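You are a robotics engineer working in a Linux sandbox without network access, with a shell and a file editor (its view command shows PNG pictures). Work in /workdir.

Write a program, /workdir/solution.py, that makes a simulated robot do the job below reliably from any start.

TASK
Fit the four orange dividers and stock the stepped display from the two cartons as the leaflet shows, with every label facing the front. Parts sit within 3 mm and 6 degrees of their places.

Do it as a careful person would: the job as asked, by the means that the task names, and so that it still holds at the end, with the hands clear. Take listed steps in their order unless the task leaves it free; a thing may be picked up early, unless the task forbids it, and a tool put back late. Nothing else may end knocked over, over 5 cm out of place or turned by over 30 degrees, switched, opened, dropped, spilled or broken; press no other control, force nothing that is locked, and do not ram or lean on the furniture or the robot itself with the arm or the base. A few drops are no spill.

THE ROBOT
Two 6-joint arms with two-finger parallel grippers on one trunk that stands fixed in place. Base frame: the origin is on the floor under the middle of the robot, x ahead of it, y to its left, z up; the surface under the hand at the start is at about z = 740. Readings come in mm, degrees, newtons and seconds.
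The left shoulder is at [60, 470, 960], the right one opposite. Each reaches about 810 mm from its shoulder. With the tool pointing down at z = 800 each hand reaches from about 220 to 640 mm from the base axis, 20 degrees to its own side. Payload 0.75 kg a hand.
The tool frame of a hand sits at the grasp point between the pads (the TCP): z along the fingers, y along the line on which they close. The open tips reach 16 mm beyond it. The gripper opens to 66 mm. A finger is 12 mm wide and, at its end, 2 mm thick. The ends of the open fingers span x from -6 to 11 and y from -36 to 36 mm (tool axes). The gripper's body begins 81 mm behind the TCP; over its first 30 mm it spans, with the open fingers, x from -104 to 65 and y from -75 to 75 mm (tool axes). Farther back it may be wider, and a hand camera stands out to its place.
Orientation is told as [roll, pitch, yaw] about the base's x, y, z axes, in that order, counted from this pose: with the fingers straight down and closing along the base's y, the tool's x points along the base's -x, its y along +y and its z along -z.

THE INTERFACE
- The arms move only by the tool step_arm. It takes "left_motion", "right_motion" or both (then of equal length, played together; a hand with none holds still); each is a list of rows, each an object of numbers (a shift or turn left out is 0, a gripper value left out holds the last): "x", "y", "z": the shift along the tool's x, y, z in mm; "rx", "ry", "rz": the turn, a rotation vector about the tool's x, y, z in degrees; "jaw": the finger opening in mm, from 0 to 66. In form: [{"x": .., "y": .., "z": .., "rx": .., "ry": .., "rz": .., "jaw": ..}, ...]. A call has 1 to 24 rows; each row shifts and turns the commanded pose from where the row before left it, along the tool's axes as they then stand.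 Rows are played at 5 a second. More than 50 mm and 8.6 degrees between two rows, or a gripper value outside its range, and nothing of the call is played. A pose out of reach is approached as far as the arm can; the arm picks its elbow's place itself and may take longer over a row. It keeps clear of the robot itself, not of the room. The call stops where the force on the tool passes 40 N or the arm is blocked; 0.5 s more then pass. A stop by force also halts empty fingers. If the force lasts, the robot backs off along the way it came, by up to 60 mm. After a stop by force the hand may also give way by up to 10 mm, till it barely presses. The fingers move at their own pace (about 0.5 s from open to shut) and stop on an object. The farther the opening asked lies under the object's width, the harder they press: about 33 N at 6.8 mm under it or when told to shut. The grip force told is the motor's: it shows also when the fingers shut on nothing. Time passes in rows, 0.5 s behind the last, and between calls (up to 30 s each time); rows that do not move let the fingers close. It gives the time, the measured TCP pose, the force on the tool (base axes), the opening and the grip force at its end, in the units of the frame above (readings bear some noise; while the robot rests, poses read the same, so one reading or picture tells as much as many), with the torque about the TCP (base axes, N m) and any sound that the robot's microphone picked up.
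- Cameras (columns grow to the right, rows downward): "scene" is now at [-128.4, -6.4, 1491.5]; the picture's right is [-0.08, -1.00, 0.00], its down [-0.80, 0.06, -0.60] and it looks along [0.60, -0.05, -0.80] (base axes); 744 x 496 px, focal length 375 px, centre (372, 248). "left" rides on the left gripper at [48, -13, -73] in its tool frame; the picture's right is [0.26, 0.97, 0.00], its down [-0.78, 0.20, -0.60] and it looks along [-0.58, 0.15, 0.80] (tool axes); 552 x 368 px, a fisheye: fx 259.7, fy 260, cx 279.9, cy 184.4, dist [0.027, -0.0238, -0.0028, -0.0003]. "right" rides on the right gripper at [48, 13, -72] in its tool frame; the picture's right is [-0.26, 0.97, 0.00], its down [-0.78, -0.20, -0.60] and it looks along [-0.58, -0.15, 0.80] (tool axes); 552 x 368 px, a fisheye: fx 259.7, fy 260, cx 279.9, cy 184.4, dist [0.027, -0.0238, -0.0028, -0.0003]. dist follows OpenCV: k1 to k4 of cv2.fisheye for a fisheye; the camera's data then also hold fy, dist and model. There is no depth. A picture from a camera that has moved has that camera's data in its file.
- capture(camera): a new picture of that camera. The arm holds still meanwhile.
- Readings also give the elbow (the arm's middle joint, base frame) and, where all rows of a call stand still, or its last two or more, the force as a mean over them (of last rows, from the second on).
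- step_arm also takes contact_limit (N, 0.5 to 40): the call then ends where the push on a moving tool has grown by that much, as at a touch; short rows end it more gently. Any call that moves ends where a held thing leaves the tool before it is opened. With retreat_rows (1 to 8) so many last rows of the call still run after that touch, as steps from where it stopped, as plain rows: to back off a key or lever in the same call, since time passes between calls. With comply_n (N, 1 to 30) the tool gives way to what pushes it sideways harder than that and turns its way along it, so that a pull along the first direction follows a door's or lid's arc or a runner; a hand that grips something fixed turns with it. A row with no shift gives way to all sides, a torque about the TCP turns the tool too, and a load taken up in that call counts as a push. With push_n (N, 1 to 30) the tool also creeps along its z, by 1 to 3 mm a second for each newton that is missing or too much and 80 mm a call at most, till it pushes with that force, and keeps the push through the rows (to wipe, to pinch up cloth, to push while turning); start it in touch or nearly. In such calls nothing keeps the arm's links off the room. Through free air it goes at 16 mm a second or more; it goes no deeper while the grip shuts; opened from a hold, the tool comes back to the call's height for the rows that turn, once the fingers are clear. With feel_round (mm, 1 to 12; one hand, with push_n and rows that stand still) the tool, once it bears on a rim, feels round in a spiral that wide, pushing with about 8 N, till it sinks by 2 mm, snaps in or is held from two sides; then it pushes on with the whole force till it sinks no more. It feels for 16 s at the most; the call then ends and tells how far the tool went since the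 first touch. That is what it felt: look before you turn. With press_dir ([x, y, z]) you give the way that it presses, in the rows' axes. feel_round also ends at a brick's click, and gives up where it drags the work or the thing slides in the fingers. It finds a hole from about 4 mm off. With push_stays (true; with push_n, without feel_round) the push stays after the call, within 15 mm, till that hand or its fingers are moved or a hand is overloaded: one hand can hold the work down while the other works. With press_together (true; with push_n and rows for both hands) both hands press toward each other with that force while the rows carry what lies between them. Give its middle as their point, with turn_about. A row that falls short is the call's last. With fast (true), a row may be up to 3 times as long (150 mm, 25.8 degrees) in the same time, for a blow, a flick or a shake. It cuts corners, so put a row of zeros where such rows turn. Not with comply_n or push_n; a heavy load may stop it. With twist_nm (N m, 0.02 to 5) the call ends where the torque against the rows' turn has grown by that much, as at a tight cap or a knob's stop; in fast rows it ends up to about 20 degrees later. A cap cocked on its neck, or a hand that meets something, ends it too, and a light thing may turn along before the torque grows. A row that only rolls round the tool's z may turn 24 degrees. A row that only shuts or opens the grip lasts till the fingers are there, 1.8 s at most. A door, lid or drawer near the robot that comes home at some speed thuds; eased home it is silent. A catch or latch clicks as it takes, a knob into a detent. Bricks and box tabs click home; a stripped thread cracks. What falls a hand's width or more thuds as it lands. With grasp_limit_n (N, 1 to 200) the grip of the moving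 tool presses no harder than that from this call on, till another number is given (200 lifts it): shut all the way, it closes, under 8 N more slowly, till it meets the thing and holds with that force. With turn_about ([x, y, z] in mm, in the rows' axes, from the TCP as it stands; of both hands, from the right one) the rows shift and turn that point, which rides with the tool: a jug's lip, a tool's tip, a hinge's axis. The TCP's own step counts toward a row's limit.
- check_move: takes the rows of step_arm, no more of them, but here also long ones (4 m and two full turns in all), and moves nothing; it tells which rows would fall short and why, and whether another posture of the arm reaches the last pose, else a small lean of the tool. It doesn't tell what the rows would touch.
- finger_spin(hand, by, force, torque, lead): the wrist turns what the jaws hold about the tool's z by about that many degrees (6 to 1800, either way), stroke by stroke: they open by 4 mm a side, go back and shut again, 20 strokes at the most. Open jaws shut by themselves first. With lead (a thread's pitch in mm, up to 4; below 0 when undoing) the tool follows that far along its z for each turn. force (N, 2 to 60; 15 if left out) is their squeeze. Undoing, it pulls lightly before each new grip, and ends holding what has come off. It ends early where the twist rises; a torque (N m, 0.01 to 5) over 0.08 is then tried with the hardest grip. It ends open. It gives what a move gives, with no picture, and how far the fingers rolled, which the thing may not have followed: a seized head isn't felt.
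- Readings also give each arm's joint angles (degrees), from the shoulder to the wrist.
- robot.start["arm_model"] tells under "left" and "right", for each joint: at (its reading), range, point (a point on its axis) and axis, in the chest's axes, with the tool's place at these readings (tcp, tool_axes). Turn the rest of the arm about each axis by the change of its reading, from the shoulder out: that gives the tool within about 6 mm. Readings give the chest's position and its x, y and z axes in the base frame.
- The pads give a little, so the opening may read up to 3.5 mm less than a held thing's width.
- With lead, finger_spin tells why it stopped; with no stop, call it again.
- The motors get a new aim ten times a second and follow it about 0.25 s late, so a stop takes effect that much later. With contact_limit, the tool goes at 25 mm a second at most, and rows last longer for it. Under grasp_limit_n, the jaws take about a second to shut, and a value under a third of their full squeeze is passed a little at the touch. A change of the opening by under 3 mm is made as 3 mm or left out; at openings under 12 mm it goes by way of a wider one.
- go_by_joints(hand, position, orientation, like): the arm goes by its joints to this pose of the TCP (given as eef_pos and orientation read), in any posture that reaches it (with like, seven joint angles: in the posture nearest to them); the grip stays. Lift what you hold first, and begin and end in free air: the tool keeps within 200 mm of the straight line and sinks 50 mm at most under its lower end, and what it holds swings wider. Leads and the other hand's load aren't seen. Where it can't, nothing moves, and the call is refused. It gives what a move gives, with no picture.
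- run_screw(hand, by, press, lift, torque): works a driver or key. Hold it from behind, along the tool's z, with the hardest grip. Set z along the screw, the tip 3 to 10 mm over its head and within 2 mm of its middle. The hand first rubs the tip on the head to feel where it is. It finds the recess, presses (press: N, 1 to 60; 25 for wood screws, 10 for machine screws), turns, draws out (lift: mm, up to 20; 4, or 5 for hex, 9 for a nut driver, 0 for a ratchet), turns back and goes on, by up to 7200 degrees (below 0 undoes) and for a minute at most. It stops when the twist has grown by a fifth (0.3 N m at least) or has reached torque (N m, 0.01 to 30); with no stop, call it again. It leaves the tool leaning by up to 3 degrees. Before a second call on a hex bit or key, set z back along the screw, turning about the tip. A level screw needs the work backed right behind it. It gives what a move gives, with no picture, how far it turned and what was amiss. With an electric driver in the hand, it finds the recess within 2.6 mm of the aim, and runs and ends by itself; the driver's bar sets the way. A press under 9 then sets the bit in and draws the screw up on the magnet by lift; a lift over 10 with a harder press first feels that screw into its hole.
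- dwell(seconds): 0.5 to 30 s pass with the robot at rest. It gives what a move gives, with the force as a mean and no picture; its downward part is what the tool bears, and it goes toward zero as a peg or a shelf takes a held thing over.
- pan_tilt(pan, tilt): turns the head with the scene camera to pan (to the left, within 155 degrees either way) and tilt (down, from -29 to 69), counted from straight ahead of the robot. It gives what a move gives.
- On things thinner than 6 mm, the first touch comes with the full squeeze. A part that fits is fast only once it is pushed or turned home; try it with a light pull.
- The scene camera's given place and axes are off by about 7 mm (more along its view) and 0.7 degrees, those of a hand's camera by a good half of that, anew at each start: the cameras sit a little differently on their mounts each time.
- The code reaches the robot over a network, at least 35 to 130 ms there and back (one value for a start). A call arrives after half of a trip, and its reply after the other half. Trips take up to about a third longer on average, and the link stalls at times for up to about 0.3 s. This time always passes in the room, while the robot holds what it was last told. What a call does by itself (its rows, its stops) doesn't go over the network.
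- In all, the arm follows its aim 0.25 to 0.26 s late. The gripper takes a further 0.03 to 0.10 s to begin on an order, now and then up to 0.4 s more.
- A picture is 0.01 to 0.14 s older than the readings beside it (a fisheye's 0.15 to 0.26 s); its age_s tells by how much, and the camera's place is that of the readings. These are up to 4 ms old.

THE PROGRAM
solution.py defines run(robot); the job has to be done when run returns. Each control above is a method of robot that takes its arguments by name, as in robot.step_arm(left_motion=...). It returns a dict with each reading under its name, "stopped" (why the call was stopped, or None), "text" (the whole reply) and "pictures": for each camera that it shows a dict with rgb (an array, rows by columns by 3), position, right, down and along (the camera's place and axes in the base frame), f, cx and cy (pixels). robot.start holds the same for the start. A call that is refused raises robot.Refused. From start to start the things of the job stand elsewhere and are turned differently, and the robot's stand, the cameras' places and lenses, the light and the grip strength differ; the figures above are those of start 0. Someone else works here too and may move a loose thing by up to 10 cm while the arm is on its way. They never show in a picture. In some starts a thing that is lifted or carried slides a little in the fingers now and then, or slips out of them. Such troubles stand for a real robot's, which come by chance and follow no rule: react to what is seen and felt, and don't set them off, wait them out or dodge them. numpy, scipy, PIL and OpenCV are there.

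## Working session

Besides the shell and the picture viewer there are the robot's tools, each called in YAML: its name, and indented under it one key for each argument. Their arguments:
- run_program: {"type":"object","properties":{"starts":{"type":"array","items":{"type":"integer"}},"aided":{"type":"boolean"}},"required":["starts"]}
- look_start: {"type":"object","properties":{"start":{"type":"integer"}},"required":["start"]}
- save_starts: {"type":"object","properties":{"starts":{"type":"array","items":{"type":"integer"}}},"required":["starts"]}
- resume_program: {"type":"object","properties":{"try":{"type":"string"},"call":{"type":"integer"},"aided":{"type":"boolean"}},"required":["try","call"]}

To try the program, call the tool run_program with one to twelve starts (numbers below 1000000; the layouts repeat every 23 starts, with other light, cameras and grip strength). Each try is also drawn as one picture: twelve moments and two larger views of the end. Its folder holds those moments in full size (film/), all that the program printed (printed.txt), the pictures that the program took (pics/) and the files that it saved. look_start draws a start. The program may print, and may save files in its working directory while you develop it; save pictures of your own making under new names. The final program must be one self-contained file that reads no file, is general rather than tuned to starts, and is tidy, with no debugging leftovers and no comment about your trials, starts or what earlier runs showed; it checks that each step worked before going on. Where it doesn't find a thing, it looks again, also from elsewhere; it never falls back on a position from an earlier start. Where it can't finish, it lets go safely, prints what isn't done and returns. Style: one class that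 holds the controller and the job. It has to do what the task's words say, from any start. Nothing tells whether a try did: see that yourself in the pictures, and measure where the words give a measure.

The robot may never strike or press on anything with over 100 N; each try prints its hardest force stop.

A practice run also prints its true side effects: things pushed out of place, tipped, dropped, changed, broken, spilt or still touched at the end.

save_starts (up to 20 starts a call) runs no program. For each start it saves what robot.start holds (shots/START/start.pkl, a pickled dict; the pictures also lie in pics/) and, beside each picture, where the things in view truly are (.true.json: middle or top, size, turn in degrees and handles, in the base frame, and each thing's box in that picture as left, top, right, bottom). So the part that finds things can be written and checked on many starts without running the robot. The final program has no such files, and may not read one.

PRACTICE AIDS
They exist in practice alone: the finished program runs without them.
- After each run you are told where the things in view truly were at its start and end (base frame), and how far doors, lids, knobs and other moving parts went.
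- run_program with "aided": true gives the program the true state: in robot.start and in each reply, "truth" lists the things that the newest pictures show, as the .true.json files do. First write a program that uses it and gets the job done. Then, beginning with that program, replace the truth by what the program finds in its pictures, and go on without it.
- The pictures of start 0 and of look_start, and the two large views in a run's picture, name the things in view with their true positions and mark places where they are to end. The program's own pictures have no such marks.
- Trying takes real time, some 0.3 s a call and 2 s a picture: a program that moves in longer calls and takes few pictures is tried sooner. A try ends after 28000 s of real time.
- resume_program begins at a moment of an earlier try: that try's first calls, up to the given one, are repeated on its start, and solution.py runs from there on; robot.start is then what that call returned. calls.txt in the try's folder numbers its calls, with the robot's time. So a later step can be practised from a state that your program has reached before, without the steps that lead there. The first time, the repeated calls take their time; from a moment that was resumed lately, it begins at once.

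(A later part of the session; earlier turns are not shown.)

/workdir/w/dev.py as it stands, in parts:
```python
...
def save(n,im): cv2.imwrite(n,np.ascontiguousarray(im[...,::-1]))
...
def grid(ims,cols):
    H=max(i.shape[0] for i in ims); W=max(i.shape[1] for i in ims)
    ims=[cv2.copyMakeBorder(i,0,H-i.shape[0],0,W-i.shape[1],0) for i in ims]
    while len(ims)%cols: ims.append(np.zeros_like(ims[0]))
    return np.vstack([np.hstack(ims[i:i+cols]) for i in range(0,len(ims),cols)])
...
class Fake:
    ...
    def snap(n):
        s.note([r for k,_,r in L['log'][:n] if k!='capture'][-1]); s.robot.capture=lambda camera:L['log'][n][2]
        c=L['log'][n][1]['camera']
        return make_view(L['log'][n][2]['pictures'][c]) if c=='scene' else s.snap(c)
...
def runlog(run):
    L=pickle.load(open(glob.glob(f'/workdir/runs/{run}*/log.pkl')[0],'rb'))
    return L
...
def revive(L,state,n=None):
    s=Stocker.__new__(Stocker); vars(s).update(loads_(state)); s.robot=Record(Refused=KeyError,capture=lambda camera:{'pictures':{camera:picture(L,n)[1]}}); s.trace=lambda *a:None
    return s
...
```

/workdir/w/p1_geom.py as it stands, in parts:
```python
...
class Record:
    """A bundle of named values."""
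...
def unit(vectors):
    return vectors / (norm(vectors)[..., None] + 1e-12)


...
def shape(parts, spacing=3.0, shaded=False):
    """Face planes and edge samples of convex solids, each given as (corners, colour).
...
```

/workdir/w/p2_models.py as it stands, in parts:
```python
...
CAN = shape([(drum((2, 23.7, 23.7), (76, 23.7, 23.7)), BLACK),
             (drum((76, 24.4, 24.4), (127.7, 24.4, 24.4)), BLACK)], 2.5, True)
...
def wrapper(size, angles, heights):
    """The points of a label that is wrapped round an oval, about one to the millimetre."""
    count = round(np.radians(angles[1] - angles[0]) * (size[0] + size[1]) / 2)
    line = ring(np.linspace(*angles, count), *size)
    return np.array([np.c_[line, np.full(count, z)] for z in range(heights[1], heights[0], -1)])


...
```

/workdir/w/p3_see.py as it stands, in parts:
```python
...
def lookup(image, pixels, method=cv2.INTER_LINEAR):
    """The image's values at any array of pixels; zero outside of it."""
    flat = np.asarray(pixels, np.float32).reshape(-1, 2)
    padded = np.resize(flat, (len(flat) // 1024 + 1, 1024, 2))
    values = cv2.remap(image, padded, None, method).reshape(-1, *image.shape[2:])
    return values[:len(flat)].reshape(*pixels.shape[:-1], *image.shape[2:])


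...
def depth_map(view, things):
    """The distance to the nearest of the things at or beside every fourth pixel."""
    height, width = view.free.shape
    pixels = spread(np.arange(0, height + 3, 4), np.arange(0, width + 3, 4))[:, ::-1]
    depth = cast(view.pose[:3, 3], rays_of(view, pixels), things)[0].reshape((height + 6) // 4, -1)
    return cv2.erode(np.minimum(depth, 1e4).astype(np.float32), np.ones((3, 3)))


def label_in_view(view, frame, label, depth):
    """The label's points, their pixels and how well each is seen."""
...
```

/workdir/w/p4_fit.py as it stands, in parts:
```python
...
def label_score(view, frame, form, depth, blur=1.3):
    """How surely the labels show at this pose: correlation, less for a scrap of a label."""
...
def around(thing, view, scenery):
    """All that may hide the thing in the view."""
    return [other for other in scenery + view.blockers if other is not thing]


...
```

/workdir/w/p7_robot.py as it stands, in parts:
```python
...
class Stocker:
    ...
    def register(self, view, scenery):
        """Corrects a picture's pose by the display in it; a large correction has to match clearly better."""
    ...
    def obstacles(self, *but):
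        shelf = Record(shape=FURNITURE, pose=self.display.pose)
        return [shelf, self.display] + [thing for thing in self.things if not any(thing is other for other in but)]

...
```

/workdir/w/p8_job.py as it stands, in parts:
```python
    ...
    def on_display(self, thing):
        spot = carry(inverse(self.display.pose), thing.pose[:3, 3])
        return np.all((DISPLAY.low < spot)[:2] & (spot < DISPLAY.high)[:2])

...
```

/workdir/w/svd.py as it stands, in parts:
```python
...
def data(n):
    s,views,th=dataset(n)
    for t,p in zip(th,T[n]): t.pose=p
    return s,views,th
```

```bash
cd /workdir/w; cat see2.py; cat rec.py; cat p3_see.py | sed -n 1,60p
```

```text
# see2.py size RUN "(n,..)" [RUN "(n,..)"] : pictures with the stored result drawn
from dev import *
size=int(sys.argv[1]); ims=[]
for run,want in zip(sys.argv[2::2],sys.argv[3::2]):
    L=runlog(run)
    for k in L['looks']:
        if k['n'] in eval(want):
            s=revive(L,k['state'],k['n']); t=s.things[k['index']]; v=s.snap(k['hand']); t.pose=k['after']
            if s.on_display(t): s.register(v,s.obstacles())
            c=project(v,carry(t.pose,t.shape.middle)); x=int(np.clip(c[0]-size,0,552-2*size)); y=int(np.clip(c[1]-size,0,368-2*size))
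            im=show(v,[t,s.display] if os.environ.get('D','1')=='1' else [],s.obstacles()+v.blockers,230/size,roi=(x,y,x+2*size,y+2*size)); cv2.putText(im,'%s %d'%(run[-3:],k['n']),(4,16),0,.55,(255,255,0),2); ims.append(im)
save('a.png',grid(ims,min(3,len(ims))))


import pickle, time, io, glob, os, traceback
np.set_printoptions(suppress=True, precision=2, linewidth=200)
SHAPES = {k: v for k, v in list(globals().items()) if isinstance(v, Record) and hasattr(v, 'planes')}
SHAPES.update({'L' + v.name: v for v in FALLEN.values()})
class Pk(pickle.Pickler):
    def persistent_id(s, o):
        if isinstance(o, Record):
            for k, v in SHAPES.items():
                if v is o: return k
            if hasattr(o, 'planes'): return 'F1' if o is FINGERS[1] else 'F-1' if o is FINGERS[-1] else 'none'
    def reducer_override(s, o):
        if type(o) is Record: return types_ns, (), vars(o)
        return NotImplemented
from argparse import Namespace as types_ns
class Up(pickle.Unpickler):
    def persistent_load(s, k): return None if k == 'none' else FINGERS[int(k[1:])] if k in ('F1', 'F-1') else SHAPES[k]
    def find_class(s, m, n): return Record if n == 'Namespace' else super().find_class(m, n)
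def dumps(o): f = io.BytesIO(); Pk(f).dump(o); return f.getvalue()
def loads_(b): return Up(io.BytesIO(b)).load()
class Rec:
    """records all calls"""
    def __init__(s, robot): s.r = robot; s.start = robot.start; s.Refused = robot.Refused; s.log = [('start', {}, robot.start)]; s.truth = robot.start.get('truth'); s.base = 0; s.seen = {}
    def __getattr__(s, name):
        def call(**k):
            rep = getattr(s.r, name)(**k); s.log.append((name, k, {**rep, 'pictures': {c: {**p, 'rgb': cv2.imencode('.png', np.asarray(p['rgb']))[1]} for c, p in (rep.get('pictures') or {}).items()}}))
            if rep.get('truth'):
                s.truth = rep['truth']
                if k.get('camera') == 'scene': s.seen = dict(enumerate(s.truth))
            return rep
        return call
    @property
    def n(s): return len(s.log) - 1 + s.base
NAMES = {'shelf divider': DIVIDER, 'divider rest': REST, 'shallow carton': CARTON, 'baby talc bottle': TALC, 'body spray can': CAN, 'blue gel bottle': GEL,
         'mint toothpaste box': BOX, 'cotton swab tub': TUB, 'school glue bottle': GLUE}
def from_truth(tr):
    return [Record(shape=NAMES[t['name']], pose=pose((*t['centre'][:2], t['foot_top_z'][0]), (0, 0, t['yaw'] + 90)), known=False, tilt=t['tilt'], centre=t['centre']) for t in tr if t['name'] in NAMES]
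def vs_truth(r, form, frame):
    c = [t for t in from_truth(r.truth or []) if t.shape is (form.upright or form)]
    if not c: return ''
    mid = carry(frame, Z * form.high[2] / 2); t = min(c, key=lambda t: norm(t.centre - mid))
    return 'true-est %s yaw %.1f tilt %d z0 %d' % ((t.centre - mid).round(1), wrapped(heading(t.pose) - heading(frame), form.period), t.tilt, t.pose[2, 3])
_locate, _held = locate, locate_held
LAST = Record()
def locate(*a):
    f = _locate(*a)
    if getattr(LAST, 'view', None) is not a[0] or f.match > LAST.found.match: LAST.found = f
    LAST.view = a[0]; return f
def locate_held(*a): LAST.found = _held(*a); return LAST.found
class Dev(Stocker):
    looks, states = [], {}
    def state(s): return dumps({k: v for k, v in vars(s).items() if k != 'robot'})
    def mark(s): Dev.states[s.robot.n] = s.state()
    def trace(s, tag, *a):
        if tag == 'leg':
            l = a[0]; g = l.grasp.tool; T = l.target @ g
            a = (l.thing.shape.name, l.hand, 'pitch %.0f az %.0f' % (np.degrees(np.arccos(-g[2, 2])), heading(T @ pose(turn=Y * 180))), g[:3, 3], 'to', l.target[:3, 3].round(), l.last, round(l.cost, 1), 't', round(time.time() - T0))
            print('#%d' % s.robot.n, end=' ')
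        else: print('     ', end='')
        print(tag, *a)
    def keep(s, kind, hand, thing, args, before):
        Dev.looks.append(dict(kind=kind, hand=hand, index=s.things.index(thing), args=args, state=before, n=s.robot.n, after=thing.pose))
    def look(s, hand, thing, span, any_heading=False):
        b = s.state(); ok = super().look(hand, thing, span, any_heading); f = LAST.found; s.keep('look', hand, thing, (span, any_heading), b)
        home = [p for p in s.places if p.thing is thing]; off = difference(s.display.pose @ home[0].pose, thing.pose) if home else [99]
        print('   #%d look %s %s m %.2f l %.2f' % (s.robot.n, thing.shape.name, bool(ok), f.match, f.label), vs_truth(s.robot, thing.shape, f.pose), 'OFF %s' % off[[0, 1, 2, 5]].round(1) if norm(off[:3]) < 20 else '')
        return ok
    def watch_load(s, hand):
        thing = s.arms[hand].held; b = s.state(); old = thing.in_hand; standing = thing.portrait is None; out = super().watch_load(hand); s.keep('held', hand, thing, (standing,), b)
        print('   #%d held jaw %.1f %s moved %s lean %.1f' % (s.robot.n, s.arms[hand].jaw, 'first' if standing else 'm %.2f l %.2f' % (LAST.found.match, LAST.found.label), difference(old @ thing.grasp.tool @ pose(thing.grasp.contact), thing.in_hand @ thing.grasp.tool @ pose(thing.grasp.contact)).round(1), lean(thing.pose)), vs_truth(s.robot, thing.shape, thing.pose))
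        return out
    def fill(s, place): s.mark(); return super().fill(place)
    def survey(s, close=True):
        s.mark(); n = s.robot.n; super().survey(close); tr = from_truth(s.robot.seen.values()); out = []
        for f in s.things:
            c = [norm(t.pose[:2, 3] - f.pose[:2, 3]) for t in tr if t.shape is f.shape]
            if not f.home: out.append('%s %s' % ((f.shape.name or 'box')[:4] + '_L' * bool(f.shape.upright), '%.0f' % min(c) if c else f.pose[:3, 3].round()))
        print('#%d survey' % n, *out)
    def pick(s, *a): s.mark(); return super().pick(*a)
    def put(s, *a): s.mark(); return super().put(*a)
    def insert(s, *a): s.mark(); return super().insert(*a)
    def lean_in(s, *a): s.mark(); return super().lean_in(*a)
T0 = time.time(); SHOW = False
def session(robot, body, resume=None):
    r = Rec(robot); out = sys.stdout; sys.stdout = open('trace.txt', 'w', buffering=1)
    if resume:
        s = Dev.__new__(Dev); L = pickle.load(open(glob.glob('/workdir/runs/%s*/log.pkl' % resume[0])[0], 'rb')); vars(s).update(loads_(L['states'][resume[1]])); s.robot = r; r.base = resume[1]
    else: s = Dev(r)
    try: body(r, s)
    except Exception: traceback.print_exc(file=sys.stdout)
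    finally:
        s.mark(); print('calls', r.n, 'time', round(time.time() - T0)); sys.stdout = out; T = open('trace.txt').readlines()
        print(''.join(l for l in T if SHOW or l[0] not in ' #')[-2500 - 9000 * SHOW:], 'legs', sum(' leg ' in l for l in T))
        pickle.dump(dict(log=r.log, base=r.base, looks=Dev.looks, states=Dev.states), open('log.pkl', 'wb'))
import sys


# ------------------------------------------------------------------ pictures


def make_view(picture):
    """A picture with its lens and the pose of its camera."""
    axes = np.array([picture['right'], picture['down'], picture['along']]).T
    frame = pose(picture['position'], Rotation.from_matrix(axes).as_matrix())
    image = np.asarray(picture['rgb'], np.float32)
    view = Record(image=image, light=(image / 255) ** GAMMA, pose=frame, guess=frame, blockers=[],
                  dist=picture.get('dist'), focal=np.array([picture['f'], picture.get('fy', picture['f'])]),
                  centre=np.array([picture['cx'], picture['cy']]), free=np.zeros(image.shape[:2], np.uint8))
    view.free[3:-3, 3:-3] = 1
    view.grey = np.log(cv2.GaussianBlur(image.mean(2), (0, 0), 0.6) + 15)
    if view.dist is not None:
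        rows, columns = np.indices(view.free.shape)
        view.free[np.hypot(columns - view.centre[0], rows - view.centre[1]) > LENS_RADIUS] = 0
    return view


def bend(view, angle):
    return 1 + sum(k * angle ** (2 * n + 2) for n, k in enumerate(view.dist))


def project(view, points):
    local = (points - view.pose[:3, 3]) @ view.pose[:3, :3]
    if view.dist is None:
        return local[..., :2] / np.maximum(local[..., 2:], 1) * view.focal + view.centre
    off = norm(local[..., :2]) + 1e-9
    angle = np.minimum(np.arctan2(off, local[..., 2]), 1.45)
    return local[..., :2] * (angle * bend(view, angle) / off)[..., None] * view.focal + view.centre


def rays_of(view, pixels):
    flat = (pixels - view.centre) / view.focal
    if view.dist is not None:
        angle = off = norm(flat) + 1e-9
        for _ in range(5):
            angle = np.minimum(off / bend(view, angle), 1.45)
        flat = flat * (np.tan(angle) / off)[..., None]
    return unit(np.concatenate([flat, np.ones_like(flat[..., :1])], -1)) @ view.pose[:3, :3].T


def lookup(image, pixels, method=cv2.INTER_LINEAR):
    """The image's values at any array of pixels; zero outside of it."""
    flat = np.asarray(pixels, np.float32).reshape(-1, 2)
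    padded = np.resize(flat, (len(flat) // 1024 + 1, 1024, 2))
    values = cv2.remap(image, padded, None, method).reshape(-1, *image.shape[2:])
    return values[:len(flat)].reshape(*pixels.shape[:-1], *image.shape[2:])


def is_free(view, pixels):
    return lookup(view.free, pixels, cv2.INTER_NEAREST) > 0


def pixel_rates(view, points, pivot):
    """How the points' pixels move with each of the six numbers of a nudge: (points, 2, 6)."""
    base = project(view, points)
    shift = np.stack([project(view, points + 0.05 * axis) - base for axis in (X, Y, Z)], -1) / 0.05
```

```bash
cd /workdir/w; export OMP_NUM_THREADS=1 OPENBLAS_NUM_THREADS=1; D=0 python3 see2.py 110 031 "(300,303,330,335,343,356,395,408,410)"
```

```text
(no output)
```

View /workdir/w/a.png

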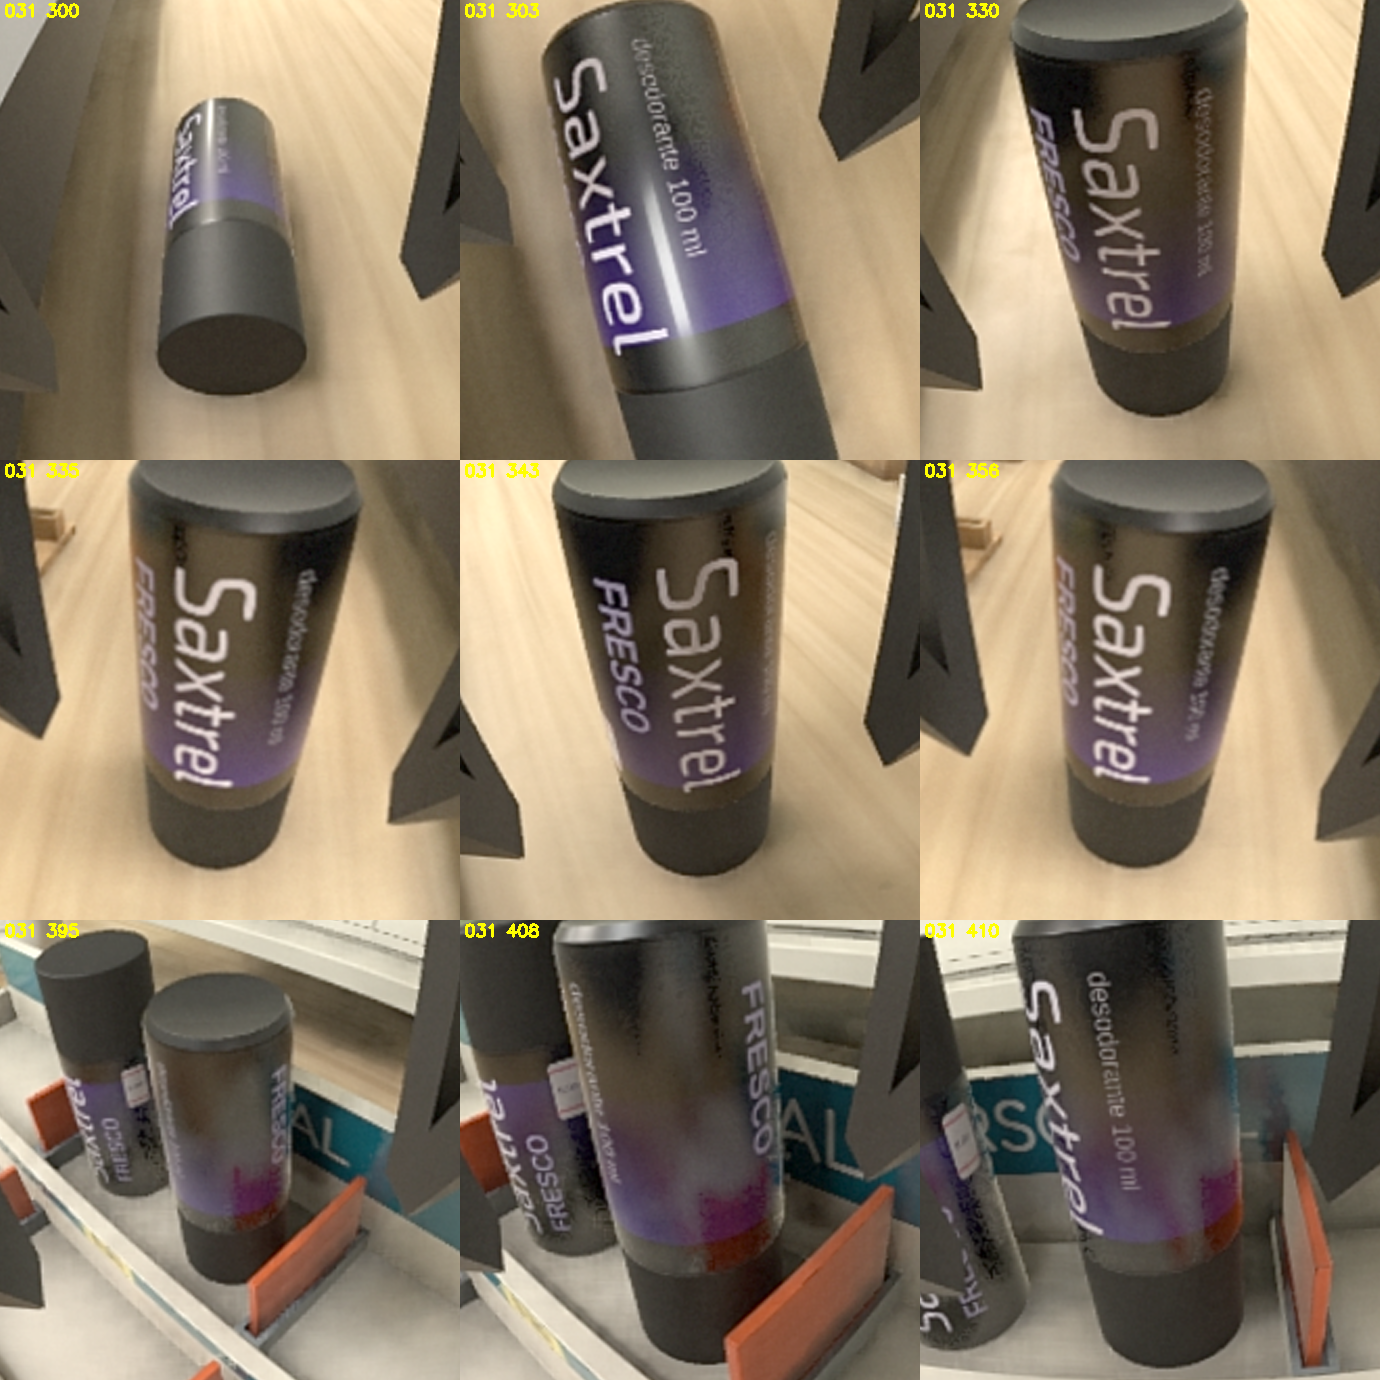

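```bash
cd /workdir/w; cat p6_plan.py; sed -n 60,158p p3_see.py
```

```text
# ------------------------------------------------------------------ how things are held and where they go

OPEN, SHUT, FINGERTIP, LIFT, STAND_OFF = 66, 1.2, 17, 42, 50
PITCHES = (0, 12, 24, 35, 45, 53, 60, 66, 72)


def grasps_at(spot, width, cost=0.0, azimuths=range(-180, 180, 10), pitches=PITCHES, roll=0, slope=90, short=0):
    """Poses of the tool in a thing's frame, aimed at the spot and short of it by so much.

    The hand comes along its fingers, or at the slope if that is steeper.
    """
    return [Record(tool=tool_pose(spot, azimuth, pitch, roll) @ pose(-short * Z), contact=short * Z, width=width,
                   cost=cost + abs(pitch - 25) / 50, away=pose(turn=Y * max(pitch - slope, 0))[:3, :3] @ -Z)
            for azimuth in azimuths for pitch in pitches]


def backed(tool, grasp, distance=STAND_OFF):
    """The pose from which the hand comes to a grasp."""
    return tool @ pose(grasp.away * distance)


def leaning(slot, roll):
    """The pose of a divider that stands in the mouth of a slot and leans toward the nearer arm."""
    return slot @ pose(Z * (SLOT_DEPTH - 5), -X * roll * np.sign(slot[1, 3]))


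def kind(form, name, weight, squeeze, grasps, period=360):
    """Tells how things of a shape are handled; weight and squeeze are in newtons."""
    form.name, form.weight, form.squeeze, form.grasps, form.period = name, weight, squeeze, grasps, period
    form.tools = np.array([[grasp.tool, backed(grasp.tool, grasp), shifted(grasp.tool, Z * LIFT / 2)]
                           for grasp in grasps])


kind(TALC, 'talc', 2.2, 20, grasps_at((0, 0, 157), 44, short=6)
     + grasps_at((0, 0, 161), 44, 0.5, pitches=PITCHES[6:], short=6))
kind(CAN, 'can', 1.3, 18, grasps_at((0, 0, 116), 49, 0.1) + grasps_at((0, 0, 88), 49, -0.1, pitches=PITCHES[3:]))
kind(GEL, 'gel', 1.5, 18, grasps_at((0, 0, 128), 30, 0.2, short=6) + grasps_at((0, 0, 78), 52, 0, pitches=PITCHES[3:]))
kind(TUB, 'tub', 0.6, 12, grasps_at((0, 0, 79), 51, short=7))
kind(GLUE, 'glue', 0.8, 15, grasps_at((0, 0, 86), 19, short=11))
kind(BOX, 'toothpaste', 1.0, 10, [grasp for side in (1, -1) for grasp in (
    grasps_at((0, 0, 28), 40, 0.0, (90 * side,), PITCHES[:4])
    + grasps_at((-4.4, 0, 36), 42, 0.3, (90 * side,), (0, 12), -14 * side)
    + grasps_at((-4.4, 0, 36), 42, 1.5, (90 * side,), (24,), -14 * side))])
kind(DIVIDER, 'divider', 0.15, 30, [grasp for x, z, cost, azimuths, pitches in (
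    (0, 32, 0, (0,), PITCHES[:7]), (-7, 32, 0.3, (0,), (45, 53, 60)), (-14, 32, 0.6, (0,), (53, 60)),
    (-21, 32, 1, (0,), (53, 60)), (-27, 32, 2, (0,), (56, 62)), (-27, 32, 9, (0,), (45, 50)),
    (-27, 32, 4, (-1.5, 1.5), (56, 62)), (-27, 40, 4, (0,), (56, 62)))
    for grasp in grasps_at((x, 0, z), 4, cost, azimuths, pitches, slope=30, short=14)], 180)


def fallen(form, *holds):
    """A bottle that lies on its back, cap toward +x; each hold is a height on it, the width there, a cost and rolls."""
    own = pose((-form.high[2] / 2, 0, form.high[0]), Y * 90)
    out = shape([(carry(own, corners), colour) for corners, colour in form.parts], 2.5, True)
    out.upright, out.own = form, own
    kind(out, form.name, form.weight, form.squeeze + 5, [
        grasp for z, width, cost, rolls in holds for roll in rolls
        for grasp in grasps_at(carry(own, Z * z), width, cost + abs(roll) / 20, (0, 180), range(-45, 56, 10), roll,
                               short=9)])
    return out


ROLLS = (0, 28, -28)
FALLEN = {TALC: fallen(TALC, (156, 44, 0, ROLLS)),
          CAN: fallen(CAN, (74, 49, 0, ROLLS), (105, 49, 2, ROLLS), (35, 49, 3, ROLLS)),
          GEL: fallen(GEL, (70, 52, 0, ROLLS), (128, 30, 5, (0,))),
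          TUB: fallen(TUB, (40, 55, 0, ROLLS), (18, 55, 2, ROLLS)),
          GLUE: fallen(GLUE, (46, 43, 0, (0,)), (84, 19, 3, (0,)))}
ROUND = (CAN, GEL, TUB)
GOODS = (*FALLEN, *FALLEN.values(), BOX, DIVIDER)
STOCK = [CARTON] * 2 + [TALC] * 2 + [GEL] + [CAN] * 2 + [BOX] * 2 + [TUB] * 2 + [GLUE, REST] + [DIVIDER] * 4
# The leaflet's steps in their order: what goes where, in the display's frame.
STEPS = (
    [(DIVIDER, BACK[0], y, BACK[1]) for y in SLOTS],
    [(DIVIDER, FRONT[0], y, FRONT[1]) for y in SLOTS],
    [(form, 136.1, y, BACK[1]) for form, y in ((TALC, 167.6), (TALC, 79.3), (CAN, -10.1), (CAN, -85.2), (GEL, -171.7))],
    [(BOX, 48.5, 123.3, FRONT[1])],
    [(BOX, 48.5, 123.3, FRONT[1] + 33.3)],
    [(form, 48.5, y, FRONT[1]) for form, y in ((TUB, -10), (TUB, -85.1), (GLUE, -171.1))])
    shift = np.stack([project(view, points + 0.05 * axis) - base for axis in (X, Y, Z)], -1) / 0.05
    return np.concatenate([shift, np.radians(np.cross((points - pivot)[:, None], shift))], -1)


def outline(view, thing, others):
    """The samples of the thing's edges that should show as a change of colour or, at a crease, of shade."""
    form, eye = thing.shape, view.pose[:3, 3]
    facing = np.einsum('nsk,nk->ns', form.sides, carry(inverse(thing.pose), eye) - form.edge) > 0
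    crease = facing.all(1) & (form.sides.prod(1).sum(1) < 0.3) & form.shaded
    index = np.flatnonzero((facing[:, 0] != facing[:, 1]) | crease)
    index = index[is_free(view, project(view, carry(thing.pose, form.edge[index])))]
    if not len(index):
        return Record(index=index)

    def moved(by):
        return project(view, carry(thing.pose, form.edge[index] + by))

    pixels = moved(0)
    along = (moved(0.1 * form.along[index]) - pixels) * 10
    normals = unit(along[:, ::-1] * [-1, 1])
    normals *= np.sign(((moved(0.1 * form.sides[index].sum(1)) - pixels) * normals).sum(1))[:, None]
    probes = pixels + np.array([-2, -0.3, 0.3, 2])[:, None, None] * normals
    _, which, solid, colour = cast(eye, rays_of(view, probes.reshape(-1, 2)), [thing] + others)
    which, solid, colour = which.reshape(4, -1), solid.reshape(4, -1), colour.reshape(4, -1, 3)
    distinct = ((norm(colour[2] - colour[1]) > 0.15) | (form.shaded & (which[2] != 0))
                | (crease[index] & (solid[2] == solid[1])))
    keep = ((which[1] == 0) & (solid[1] == form.owner[index]) & distinct
            & (norm(colour[0] - colour[1]) < 0.15) & (norm(colour[3] - colour[2]) < 0.15))
    return Record(index=index[keep], normals=normals[keep], inside=colour[1, keep], outside=colour[2, keep],
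                  length=np.minimum(norm(along[keep]), 6), shaded=form.shaded)


def find_edges(view, pixels, marks, reach):
    """Looks along the marks' normals for their change of colour: offsets in pixels, and which were found."""
    steps = np.arange(-reach - 1.5, reach + 1.6, 0.5)
    sideways = np.array([-1.2, 0, 1.2])[:, None, None, None] * (marks.normals[:, ::-1] * [-1, 1])[:, None]
    probes = pixels[:, None] + steps[:, None] * marks.normals[:, None] + sideways
    profile = lookup(view.light, probes, cv2.INTER_CUBIC).mean(0)
    rise = (profile[:, 4:] + 2 * profile[:, 3:-1] - 2 * profile[:, 1:-3] - profile[:, :-4]) / 4
    change = marks.outside ** GAMMA - marks.inside ** GAMMA
    expected = norm(change) / norm(marks.outside ** GAMMA + marks.inside ** GAMMA)
    slope = np.einsum('nsc,nc->ns', rise, unit(change))
    if marks.shaded:
        trust = np.minimum(expected, 0.6)[:, None]
        slope, expected = trust * slope + (1 - trust) * norm(rise), expected / 2
    steps, light = steps[3:-3], norm(profile[:, 3:-3]) + 0.01
    peaks = (slope[:, 1:-1] >= slope[:, :-2]) & (slope[:, 1:-1] >= slope[:, 2:])
    best = (peaks * slope[:, 1:-1] / light ** 0.6 * np.exp(-0.5 * (steps / reach) ** 2)).argmax(1)
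    rows = np.arange(len(best))
    before, peak, after = (slope[rows, best + k] for k in range(3))
    offsets = steps[best] + np.clip(0.25 * (before - after) / (before - 2 * peak + after - 1e-12), -0.5, 0.5)
    return offsets, peaks[rows, best] & (peak / light[rows, best] > np.maximum(0.045, 0.13 * expected))


def spread(*spans):
    """Every combination of the given values, one in each row."""
    return np.stack(np.meshgrid(*spans, indexing='ij'), -1).reshape(-1, len(spans))


def edge_scores(view, thing, others, options, blur):
    """How well the thing's outline meets the picture's edges at each of many poses near its own."""
    marks = outline(view, thing, others)
    if not len(marks.index):
        return np.zeros(len(options))
    few = slice(None, None, len(marks.index) // 250 + 1)
    pixels = project(view, carry_each(options, thing.shape.edge[marks.index[few]]))
    image = np.log(cv2.GaussianBlur(view.image, (0, 0), blur) + 12)
    step, other = (lookup(image, pixels + blur * way) - lookup(image, pixels - blur * way)
                   for way in (marks.normals[few], marks.normals[few, ::-1] * [-1, 1]))
    change = np.log((marks.outside + 0.06) / (marks.inside + 0.06))[few]
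    agreement = np.tanh(4 * np.einsum('mnc,nc->mn', step, change) / (norm(change) ** 2 + 0.3))
    if marks.shaded:
        trust = np.minimum(norm(change) / 2, 0.6)
        agreement = trust * agreement + (1 - trust) * (np.tanh(4 * norm(step)) - np.tanh(4 * norm(other)))
    return agreement * is_free(view, pixels) @ marks.length[few] / marks.length[few].sum()


def depth_map(view, things):
    """The distance to the nearest of the things at or beside every fourth pixel."""
    height, width = view.free.shape
    pixels = spread(np.arange(0, height + 3, 4), np.arange(0, width + 3, 4))[:, ::-1]
    depth = cast(view.pose[:3, 3], rays_of(view, pixels), things)[0].reshape((height + 6) // 4, -1)
    return cv2.erode(np.minimum(depth, 1e4).astype(np.float32), np.ones((3, 3)))


def label_in_view(view, frame, label, depth):
    """The label's points, their pixels and how well each is seen."""
    points = carry(frame, label.points)
    pixels, sight = project(view, points), view.pose[:3, 3] - points
    facing = (label.normals @ frame[:3, :3].T * unit(sight)).sum(-1)
    clear = is_free(view, pixels) & (lookup(depth, pixels / 4, cv2.INTER_NEAREST) > norm(sight) - 3)
    return points, pixels, (np.clip((facing - 0.2) / 0.25, 0, 1) * clear).astype(np.float32)


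def band(layers, weight, blur):
    """The layers without their grain and without their shading."""
    stack = np.dstack([layers * weight[..., None], weight + 1e-4]).astype(np.float32)
    fine, broad = (cv2.GaussianBlur(stack, (0, 0), sigma) for sigma in (blur, 3.5 + blur))
    return fine[..., :-1] / fine[..., -1:] - broad[..., :-1] / broad[..., -1:]
```

```bash
cd /workdir/w; cat p7_robot.py; cat mock.py; cat final.sh; cat sub.py
```

```text
# ------------------------------------------------------------------ the robot and its job

# What is calibrated: the display's x, y, z and heading, and for each arm its joints' offsets,
# their give under load and the camera's seat on the hand.
OWN = {'left': slice(4, 19), 'right': slice(19, 34)}
ERROR_SPREAD = np.array([15, 15, 2, 1.5] + [1, 1, 1, 2.5, 2.5, 2.5, 0.1, 0.2, 0.4, 4, 4, 4, 0.4, 0.4, 0.4] * 2)
SIGHTING_NOISE = np.diag(np.square([0.25, 0.25, 0.25, 0.06, 0.06, 0.06]))
# Views for the calibration: ahead of and beside the display's origin, height, azimuth inward, pitch.
CALIBRATION_VIEWS = ((-70, 130, 240, 10, 0), (-30, 40, 165, 0, 0), (20, 170, 180, 50, 0), (0, 0, 150, 40, 25),
                     (-70, 60, 125, -20, 15), (-50, 120, 120, 0, 40), (10, 50, 130, 70, 35), (-40, 20, 115, 0, 55))
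# Views for the survey: x, y to the arm's side, height, azimuth outward, pitch.
SURVEY_VIEWS = ((350, 170, 1010, -35, -8), (460, 270, 1010, 40, 0), (520, 480, 1010, -40, 0))


class Stocker:
    """Controls the robot and does the job."""

    def __init__(self, robot):
        self.robot = robot
        self.arms = {hand: Record(bias=np.zeros(6), doubt=1, way=np.zeros(6), held=None, parked=False, lost=False)
                     for hand in SIDES}
        self.errors, self.sightings = np.zeros(len(ERROR_SPREAD)), []
        self.display = Record(shape=DISPLAY, pose=pose((520, 0, TABLE)))
        self.display_guess = self.display.pose
        self.things, self.places = [], []
        self.note(robot.start)
        for hand, arm in self.arms.items():
            arm.aim = arm.read
            arm.mount = inverse(arm.read) @ make_view(robot.start['pictures'][hand]).pose

    def call(self, control, **arguments):
        try:
            return getattr(self.robot, control)(**arguments)
        except self.robot.Refused as refusal:
            raise Trouble(f'{control} was refused: {refusal}') from refusal

    # -------------------------------------------------------------- where the hands truly are

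    def note(self, reply):
        """Keeps the readings of a reply."""
        for hand, arm in self.arms.items():
            turn = Rotation.from_euler('xyz', reply[hand + '_orientation'], degrees=True).as_matrix()
            arm.read = pose(reply[hand + '_eef_pos'], turn * [-1, 1, -1])
            arm.jaw = reply[hand + '_grip_width']
            arm.posture = {name: list(reply[f'{hand}_{key}']) for name, key in (
                ('position', 'eef_pos'), ('orientation', 'orientation'), ('like', 'joint angles'))}

    def slack(self, hand, torques, errors):
        """True joint angles less the read ones."""
        own = errors[OWN[hand]]
        return own[:6] + torques * [0, own[6], own[7], own[8], own[8], 0]

    def tool(self, hand, read=None, errors=None):
        """The true pose of the tool, by the calibration."""
        joints = joints_for(hand, self.arms[hand].read if read is None else read)
        torques = loads(chain(hand, joints))
        return chain(hand, joints + self.slack(hand, torques, self.errors if errors is None else errors))[-1]

    def misfit(self, sighting, errors):
        """How far a camera was seen to be from where the calibration puts it."""
        mount = nudged(self.arms[sighting.hand].mount, errors[OWN[sighting.hand]][9:])
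        if sighting.read is None:
            return difference(mount, sighting.camera)
        display = nudged(self.display_guess, np.r_[errors[:3], 0, 0, errors[3]])
        return difference(self.tool(sighting.hand, sighting.read, errors) @ mount, display @ sighting.camera)

    def learn(self, hand, read, camera, evidence):
        """Adds a camera pose as seen against the display, or with no reading against the fingers."""
        sighting = Record(hand=hand, read=read, camera=camera,
                          weight=np.linalg.solve(np.eye(6) + evidence @ SIGHTING_NOISE, evidence))
        self.sightings.append(sighting)
        for each in self.sightings if len(self.sightings) % 8 == 0 else [sighting]:
            now = self.misfit(each, self.errors)
            each.rates = np.zeros((6, len(self.errors)))
            for k in np.r_[:4, OWN[each.hand]]:
                each.rates[:, k] = (now - self.misfit(each, self.errors + 0.01 * np.eye(len(self.errors))[k])) / 0.01
        for _ in range(2):
            matrix, vector = np.diag(1 / ERROR_SPREAD ** 2), -self.errors / ERROR_SPREAD ** 2
            for each in self.sightings:
                off = self.misfit(each, self.errors)
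                trust = 1 / (1 + off @ each.weight @ off / 30) if hasattr(each, 'settled') else 1
                matrix += trust * each.rates.T @ each.weight @ each.rates
                vector += trust * each.rates.T @ each.weight @ off
            self.errors = self.errors + np.linalg.solve(matrix, vector)
            sighting.settled = True
        self.display.pose = nudged(self.display_guess, np.r_[self.errors[:3], 0, 0, self.errors[3]])

    # -------------------------------------------------------------- pictures

    def fingers(self, hand, tool):
        half = self.arms[hand].jaw / 2
        return [Record(shape=form, pose=tool @ pose(Y * side * half)) for side, form in FINGERS.items()]

    def snap(self, hand):
        """A picture by the hand's camera, posed by the calibration."""
        view, arm = make_view(self.call('capture', camera=hand)['pictures'][hand]), self.arms[hand]
        view.read, view.tool = arm.read, self.tool(hand)
        view.pose = view.guess = view.tool @ nudged(arm.mount, self.errors[OWN[hand]][9:])
        view.blockers = self.fingers(hand, view.tool)
        return view

    def register(self, view, scenery):
        """Corrects a picture's pose by the display in it; a large correction has to match clearly better."""
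        trials = []
        for shift, turn, wide, bonus in ((1.5, 0.3, (), 0.06), (2, 0.5, (12, 12), 0)):
            view.pose, view.firm = view.guess, firmness(*[shift] * 3, *[turn] * 3)
            fit([view], [self.display], [], scenery, wide + (8, 8, 6, 4, 3, 2, 2))
            trials.append((self.display.match + bonus, view.pose))
        view.pose = max(trials, key=lambda trial: trial[0])[1]

    def sight_fingers(self, hand):
        """Learns the camera's seat on the hand from the fingers in its picture."""
        view = self.snap(hand)
        view.pose = view.guess = inverse(view.tool) @ view.pose
        view.firm, view.blockers = firmness(5, 5, 5, 0.4, 0.4, 0.4), []
        fingers = self.fingers(hand, np.eye(4))
        shifts = spread(*[np.arange(-12, 12.1, 1.5)] * 3)
        scores = sum(edge_scores(view, one, [other], np.array([shifted(one.pose, -shift) for shift in shifts]), 4)
                     for one, other in (fingers, fingers[::-1]))
        view.pose = shifted(view.pose, shifts[scores.argmax()])
        fit([view], fingers, [], fingers, (8, 8, 8, 5, 5, 5, 3, 3, 3, 2, 2))
        if min(finger.match for finger in fingers) > 0.3:
            self.learn(hand, None, view.pose, view.evidence / 2)

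    def sight_display(self, hand):
        """Learns the camera's true pose from the display in its picture; tells whether that was made out."""
        view = self.snap(hand)
        scenery, outcomes = self.obstacles(), []
        known = sum(s.hand == hand and s.read is not None for s in self.sightings)
        starts = [view.pose]
        if known < 3:
            eye, span = view.pose[:3, 3], np.linspace(-1, 1, 15) * (3 if known else 7)
            options = np.array([nudged(self.display.pose, np.r_[0, 0, 0, a, b, c], eye)
                                for a in span for b in span for c in span[::2]])
            starts += [self.display.pose @ inverse(option) @ view.pose for option in likely_displays(view, options)]
        for view.guess in starts:
            view.pose, view.firm = view.guess, firmness(8, 8, 8, 2, 2, 2)
            fit([view], [self.display], [], scenery, (9, 9, 6, 6, 3, 3, 2, 2))
            outcomes.append((self.display.match, view.pose, view.evidence))
        match, camera, evidence = max(outcomes, key=lambda outcome: outcome[0])
        if match > 0.45:
            self.learn(hand, view.read, inverse(self.display.pose) @ camera, evidence)
        return match > 0.45

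    # -------------------------------------------------------------- moving

    def send(self, hand, aims, jaw=None, rest=0, **options):
        """Plays poses as the motors count them, then rests for some rows."""
        arm, rows = self.arms[hand], []
        for aim in aims:
            step = difference(arm.aim, aim)
            count = int(max(norm(step[:3]) / 49, norm(step[3:]) / 8.4)) + 1
            for _ in range(count):
                local = step.reshape(2, 3) @ arm.aim[:3, :3] / count
                rows.append(dict(zip(('x', 'y', 'z', 'rx', 'ry', 'rz'), local.ravel().tolist())))
                arm.aim = nudged(arm.aim, step / count)
        rows += [{'x': 0.0} for _ in range(rest if rows or rest else 1)]
        if jaw is not None:
            rows[0]['jaw'] = float(np.clip(jaw, 0, OPEN))
        for first in range(0, len(rows), 24):
            reply = self.call('step_arm', **{hand + '_motion': rows[first:first + 24]}, **options)
            self.note(reply)
            if reply['stopped'] or 'out of reach' in reply['text']:
                arm.aim, arm.lost = arm.read, True
                print(reply['text'][:400])  # DEV
                raise Trouble(f"the {hand} arm stopped: {reply['stopped'] or 'out of reach'}")

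    def follow(self, hand, path, jaw=None, rest=2, free=True):
        """Takes the arm through true joint angles, leading each joint by what holds it back.

        What is left of the error after a move in free air goes into the lead of the next.
        """
        arm, aims, start = self.arms[hand], [], self.joints(hand)
        for before, joints in zip([start, *path], path):
            torques = loads(chain(hand, joints), arm.held.shape.weight if arm.held else 0)
            was, arm.way = arm.way, np.clip(arm.way + (joints - before) / 0.25, -1, 1)
            lead = drag(torques) * arm.way - sag(torques) - self.slack(hand, torques, self.errors) + arm.bias
            for aim in [before] * int(abs(arm.way[1] - was[1]) > 1.2) + [joints]:
                aims.append(chain(hand, np.clip(aim + lead, *COMMAND_RANGE))[-1])
        self.send(hand, aims, jaw, rest)
        arm.doubt = min(arm.doubt + 0.2 + np.abs(path[-1] - start).max() / 20, 2)
        if rest and free:
            gain = arm.doubt / (arm.doubt + 1)
            arm.bias = np.clip(arm.bias + gain * (path[-1] - self.joints(hand)), -3.5, 3.5)
            arm.doubt *= 1 - gain

    def glide(self, hand, *goals, stride=9, jaw=None, rest=2, free=True):
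        """Takes the tool along straight lines."""
        poses = [self.tool(hand)]
        for goal in goals:
            start, step = poses[-1], difference(poses[-1], goal)
            count = int(max(norm(step[:3]), 3 * norm(step[3:])) / stride) + 1
            poses += [between(start, goal, share) for share in np.arange(1, count + 1) / count]
        self.follow(hand, joints_for(hand, np.array(poses[1:])), jaw, rest, free)

    def strain(self, hand, tools, carried=0.0):
        return strain(joints_for(hand, tools) - self.errors[OWN[hand]][:6], carried)

    def joints(self, hand):
        return joints_for(hand, self.tool(hand))

    def obstacles(self, *but):
        shelf = Record(shape=FURNITURE, pose=self.display.pose)
        return [shelf, self.display] + [thing for thing in self.things if not any(thing is other for other in but)]

    def clearance(self, hand, joints, jaw, obstacles, load=None):
        """The least gap between the room and the arm with the thing that it carries."""
        frames = chain(hand, joints)
        points = arm_points(frames, jaw)
        if load is not None:
            points = np.vstack([points, carry(frames[-1] @ load.in_hand, load.shape.edge[::4])])
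        return gaps(points, obstacles + [BASE]).min()

    def swing(self, hand, start, goal, gap_at, least):
        """Joint angles from start to goal in steps that are the shorter the closer things are, and the risk."""
        shift = norm(chain(hand, goal)[-1][:3, 3] - chain(hand, start)[-1][:3, 3])
        length = max(shift, 4 * np.abs(goal - start).max(), 8 * np.abs(goal - start)[:2].max(), 1)
        path, share, risk = [], 0, 0
        while share < 1:
            gap = gap_at(start + share * (goal - start))
            stride = min(np.clip(0.8 * gap, 7, 32), 12 + share * length, 5 + 0.5 * (1 - share) * length)
            risk += stride * (40 * np.exp(-max(gap, -3) / 6) if gap > least else 1000)
            share = min(1, share + stride / length)
            path.append(start + share * (goal - start))
        return path, length + risk

    def travel(self, hand, goal, jaw=None, rest=2):
        """Takes the tool, and what it holds, to a pose by the clearest way."""
        arm, here = self.arms[hand], self.tool(hand)
        gap_at = partial(self.clearance, hand, jaw=max(jaw or 0, arm.jaw), obstacles=self.obstacles(arm.held),
                         load=arm.held)
        steps = [Z * rise - X * back for rise in (0, 45, 95, 150, 230) for back in (0, 90) if rise or back]
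        nodes = [here, goal]
        for end in (here, goal):
            dodges = [(-25, 0, 25), (0, 25, 25), (0, -25, 25)] if gap_at(joints_for(hand, end)) < 8 else []
            nodes += [pulled_in(hand, shifted(end, step)) for step in steps + dodges]
        joints = joints_for(hand, np.array(nodes))
        least = min(3, gap_at(joints[0]), gap_at(joints[1])) - 2
        costs = 60 + norm(np.array(nodes)[:, None, :3, 3] - np.array(nodes)[:, :3, 3])
        costs[:, 2:][:, ~np.isfinite(self.strain(hand, np.array(nodes[2:])))] = np.inf
        paths = {}
        while (way := cheapest_way(costs)) and (fresh := [edge for edge in zip(way, way[1:]) if edge not in paths]):
            for a, b in fresh:
                paths[a, b], cost = self.swing(hand, joints[a], joints[b], gap_at, least)
                costs[a, b] = 60 + cost
        if not way or costs[way[:-1], way[1:]].sum() > 8000:
            raise Trouble(f'the {hand} hand has no clear way')
        arm.parked = False
        for edge in zip(way, way[1:]):
            self.follow(hand, paths[edge], jaw, rest if edge[1] == 1 else 0)

    def park(self, hand):
        """Takes the arm out of the way; there, after a stop, it is given a known aim again."""
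        arm = self.arms[hand]
        if not arm.parked:
            self.travel(hand, tool_pose((320, 590 * SIDES[hand], 1050), 0, 0), rest=0)
            arm.parked = True
        if arm.lost:
            arm.aim, arm.lost, arm.bias = arm.read, False, np.zeros(6)
            self.note(self.call('go_by_joints', hand=hand, **arm.posture))

    def visit(self, hand, goal, jaw=None):
        """Travels with the other arm out of the way, and comes to rest for a picture."""
        self.park('left' if hand == 'right' else 'right')
        self.travel(hand, goal, jaw, rest=3)

    # -------------------------------------------------------------- getting to know the place

    def overview(self):
        """A picture by the head's camera with both arms out of its way."""
        for hand in SIDES:
            self.park(hand)
        return make_view(self.call('capture', camera='scene')['pictures']['scene'])

    def find_display(self):
        """Looks about with the head till the display is made out."""
        options = np.array([pose((x, y, TABLE), Z * turn) for x in range(420, 660, 3)
                            for y in range(-200, 201, 6) for turn in (-6, -3, 0, 3, 6)])
        for pan, tilt in ((0, 44), (0, 52), (12, 44), (-12, 44)):
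            self.call('pan_tilt', pan=pan, tilt=tilt)
            view = self.overview()
            trials = []
            for option in likely_displays(view, options):
                display = Record(shape=DISPLAY, pose=option, guess=option, firm=firmness(30, 30, 0.01, 0.01, 0.01, 4))
                view.pose, view.firm = view.guess, firmness(8, 8, 12, 1, 1, 1)
                fit([view], [display], [display], [display], (5, 5, 5, 3, 3, 2, 2))
                trials.append((display, view.pose))
            display, camera = max(trials, key=lambda trial: trial[0].match)
            if display.match > 0.5:
                self.display, self.display_guess, self.head = display, display.pose, inverse(display.pose) @ camera
                return
        raise Trouble('the display is not in sight')

    def survey(self, close=True):
        """Finds everything that is not yet in its place, by the head's camera and, if close, by those of the hands."""
        view = self.overview()
        view.pose = view.guess = self.display.pose @ self.head
        view.firm, views = firmness(4, 4, 4, 0.4, 0.4, 0.4), [view]
        before, wanted = [thing for thing in self.things if not thing.home], list(STOCK)
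        self.things = [thing for thing in self.things if thing.home]
        fit(views, [self.display], [], self.obstacles(), (5, 5, 3, 3, 2, 2))
        for hand, side in SIDES.items() if close else ():
            for x, y, z, azimuth, pitch in SURVEY_VIEWS:
                self.visit(hand, pulled_in(hand, tool_pose((x, y * side, z), azimuth * side, pitch)), OPEN)
                views.append(self.snap(hand))
        for thing in self.things:
            wanted.remove(thing.shape)
        expected = []
        for form in wanted:
            expected.append(next((thing for thing in before if thing.shape is form and thing not in expected), None))
        self.things += find_things(views, wanted, self.obstacles(), expected)
        for place in self.places:
            place.thing = place.thing if place.thing in self.things else None

    def calibrate(self, hand):
        """Learns an arm's errors from views of its own fingers and of the display; views that fail are taken again."""
        side, views = SIDES[hand], list(CALIBRATION_VIEWS)
        self.travel(hand, tool_pose((340, 200 * side, 1020), -20 * side, -10))
        for jaw in (OPEN, 40, 14):
            self.send(hand, [], jaw, rest=2)
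            self.sight_fingers(hand)
        for ahead, beside, height, azimuth, pitch in CALIBRATION_VIEWS * 2:
            if (ahead, beside, height, azimuth, pitch) in views:
                spot = self.display.pose @ tool_pose((ahead, beside * side, height), -azimuth * side, pitch)
                with suppress(Trouble):
                    self.travel(hand, pulled_in(hand, spot), jaw=OPEN, rest=3)
                    if self.sight_display(hand):
                        views.remove((ahead, beside, height, azimuth, pitch))
        self.park(hand)
        if len(views) > len(CALIBRATION_VIEWS) / 2:
            raise Trouble(f'the {hand} camera does not make out the display')
# runs the job's logic on an ideal robot with ideal sight: mock.py "layouts"
from dry import *
import dev, dry
class Bot:
    class Refused(Exception): pass
    def __init__(s,start): s.start=start; s.cmd={h:read_pose(start,h) for h in SIDES}; s.jaw={h:66. for h in SIDES}; s.n=0; s.rng=np.random.default_rng(0); s.want=None
    def reply(s):
        out=dict(stopped=None,text='')
        for h in SIDES:
            q=joints_for(h,s.cmd[h]); tq=loads(chain(h,q)); T=chain(h,q+sag(tq)-drag(tq)*s.job.arms[h].way+s.rng.normal(0,.06,6))[-1]
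            out.update({h+'_eef_pos':T[:3,3],h+'_orientation':Rotation.from_matrix(T[:3,:3]*[-1,1,-1]).as_euler('xyz',degrees=True),h+'_grip_width':s.jaw[h],h+'_joint angles':[0]*7,h+'_wrist_force':[0,0,0]})
        return out
    def step_arm(s,**k):
        s.n+=1
        for h in SIDES:
            for r in k.get(h+'_motion',[]):
                assert np.all(np.isfinite(list(r.values())))
                s.cmd[h]=s.cmd[h]@pose([r.get(c,0) for c in 'xyz'],[r.get(c,0) for c in('rx','ry','rz')])
                if 'jaw' in r: s.jaw[h]=r['jaw'] or (s.want.width-1.5 if 'grasp_limit_n' in k else 0)
        return s.reply()
class Ideal(Stocker):
    def trace(s,tag,*a):
        if tag=='leg': l=a[0]; g=l.grasp.tool; s.out.append('%s:%s%d%s'%(l.thing.shape.name[:3],l.hand[0],np.degrees(np.arccos(np.clip(-(l.thing.pose@g)[2,2],-1,1))).round(),'' if l.last else '>'))
    def look(s,hand,thing,span,any_heading=False):  thing.known=True; thing.pose=s.stances(thing)[0]; return Record(label=1,match=1)
    def watch_load(s,hand): t=s.arms[hand].held; t.pose=s.tool(hand)@t.in_hand; t.portrait=t.shape
    def survey(s,close=True):
        for t in s.all:
            if t not in s.things: s.things.append(t)
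    def pick(s,hand,thing,grasp): s.robot.want=grasp; return super().pick(hand,thing,grasp)
def ideal(n):
    w=world(n); r=Bot(w.robot.start); s=r.job=Ideal(r); s.display.pose=w.display.pose; s.things=w.things; s.all=list(w.things); s.out=[]; s.list_places(); return s
def play(s,n=''):
    t0=time.time(); s.work()
    for h in SIDES: s.let_go(h)
    print(n,' '.join(s.out),'| open',len(s.open_places()),'calls',s.robot.n,'%.0fs'%(time.time()-t0),flush=True)
if __name__=='__main__':
    for n in eval(sys.argv[1]): play(ideal(n),n)
#!/bin/bash
cd /workdir/w; (cat p[1-8]_*.py | grep -v '# DEV$'; printf '\n\ndef run(robot):\n    Stocker(robot).run()\n') > ../solution.py; python3 -m py_compile ../solution.py && wc -l ../solution.py
def sub(f,a,b):
    s=open(f).read(); assert s.count(a)==1,(f,a,s.count(a)); open(f,'w').write(s.replace(a,b))
def cut(f,a,b,new):
    s=open(f).read(); i=s.index(a); j=s.index(b,i) if b else len(s); open(f,'w').write(s[:i]+new+s[j:])
```

```bash
cd /workdir/w; export OMP_NUM_THREADS=1 OPENBLAS_NUM_THREADS=1; cat > cn.py <<'E'
from dev import *
pts=wrapper((23.8,23.8),(-180,180),(2,100)); nrm=unit(pts*[1,1,0]); lab=Record(points=pts,normals=nrm)
ims=[]; data=[]
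for d in sorted(glob.glob('../runs/030_*'))+sorted(glob.glob('../runs/028_*')):
    run=os.path.basename(d); L=runlog(run); acc=np.zeros((*pts.shape[:2],3)); W=np.zeros(pts.shape[:2])
    for k in L['looks']:
        if k['kind']!='look': continue
        try: s=revive(L,k['state'],k['n'])
        except Exception as e: print(run,e); break
        t=s.things[k['index']]
        if t.shape is not CAN: continue
        v=s.snap(k['hand']); t.pose=k['after']
        if s.on_display(t): s.register(v,s.obstacles())
        depth=depth_map(v,around(t,v,s.obstacles()))
        sc=label_score(v,t.pose,CAN,depth)
        if sc<.6: continue
        _,px,w=label_in_view(v,t.pose,lab,depth); im=lookup(v.image,px)/np.percentile(v.image[...,1],97)
        data.append((run,k['n'],sc,im.astype(np.float16),w.astype(np.float16)))
        acc+=im*w[...,None]**3; W+=w**3
    ims.append(cv2.resize((np.clip(acc/(W[...,None]+1e-6),0,1)**.7*255).astype(np.uint8),None,fx=2.2,fy=2.2))
save('a.png',grid(ims,4)); pickle.dump(data,open('cn.pkl','wb')); print(len(data))
E
python3 cn.py
```

```text
263
```

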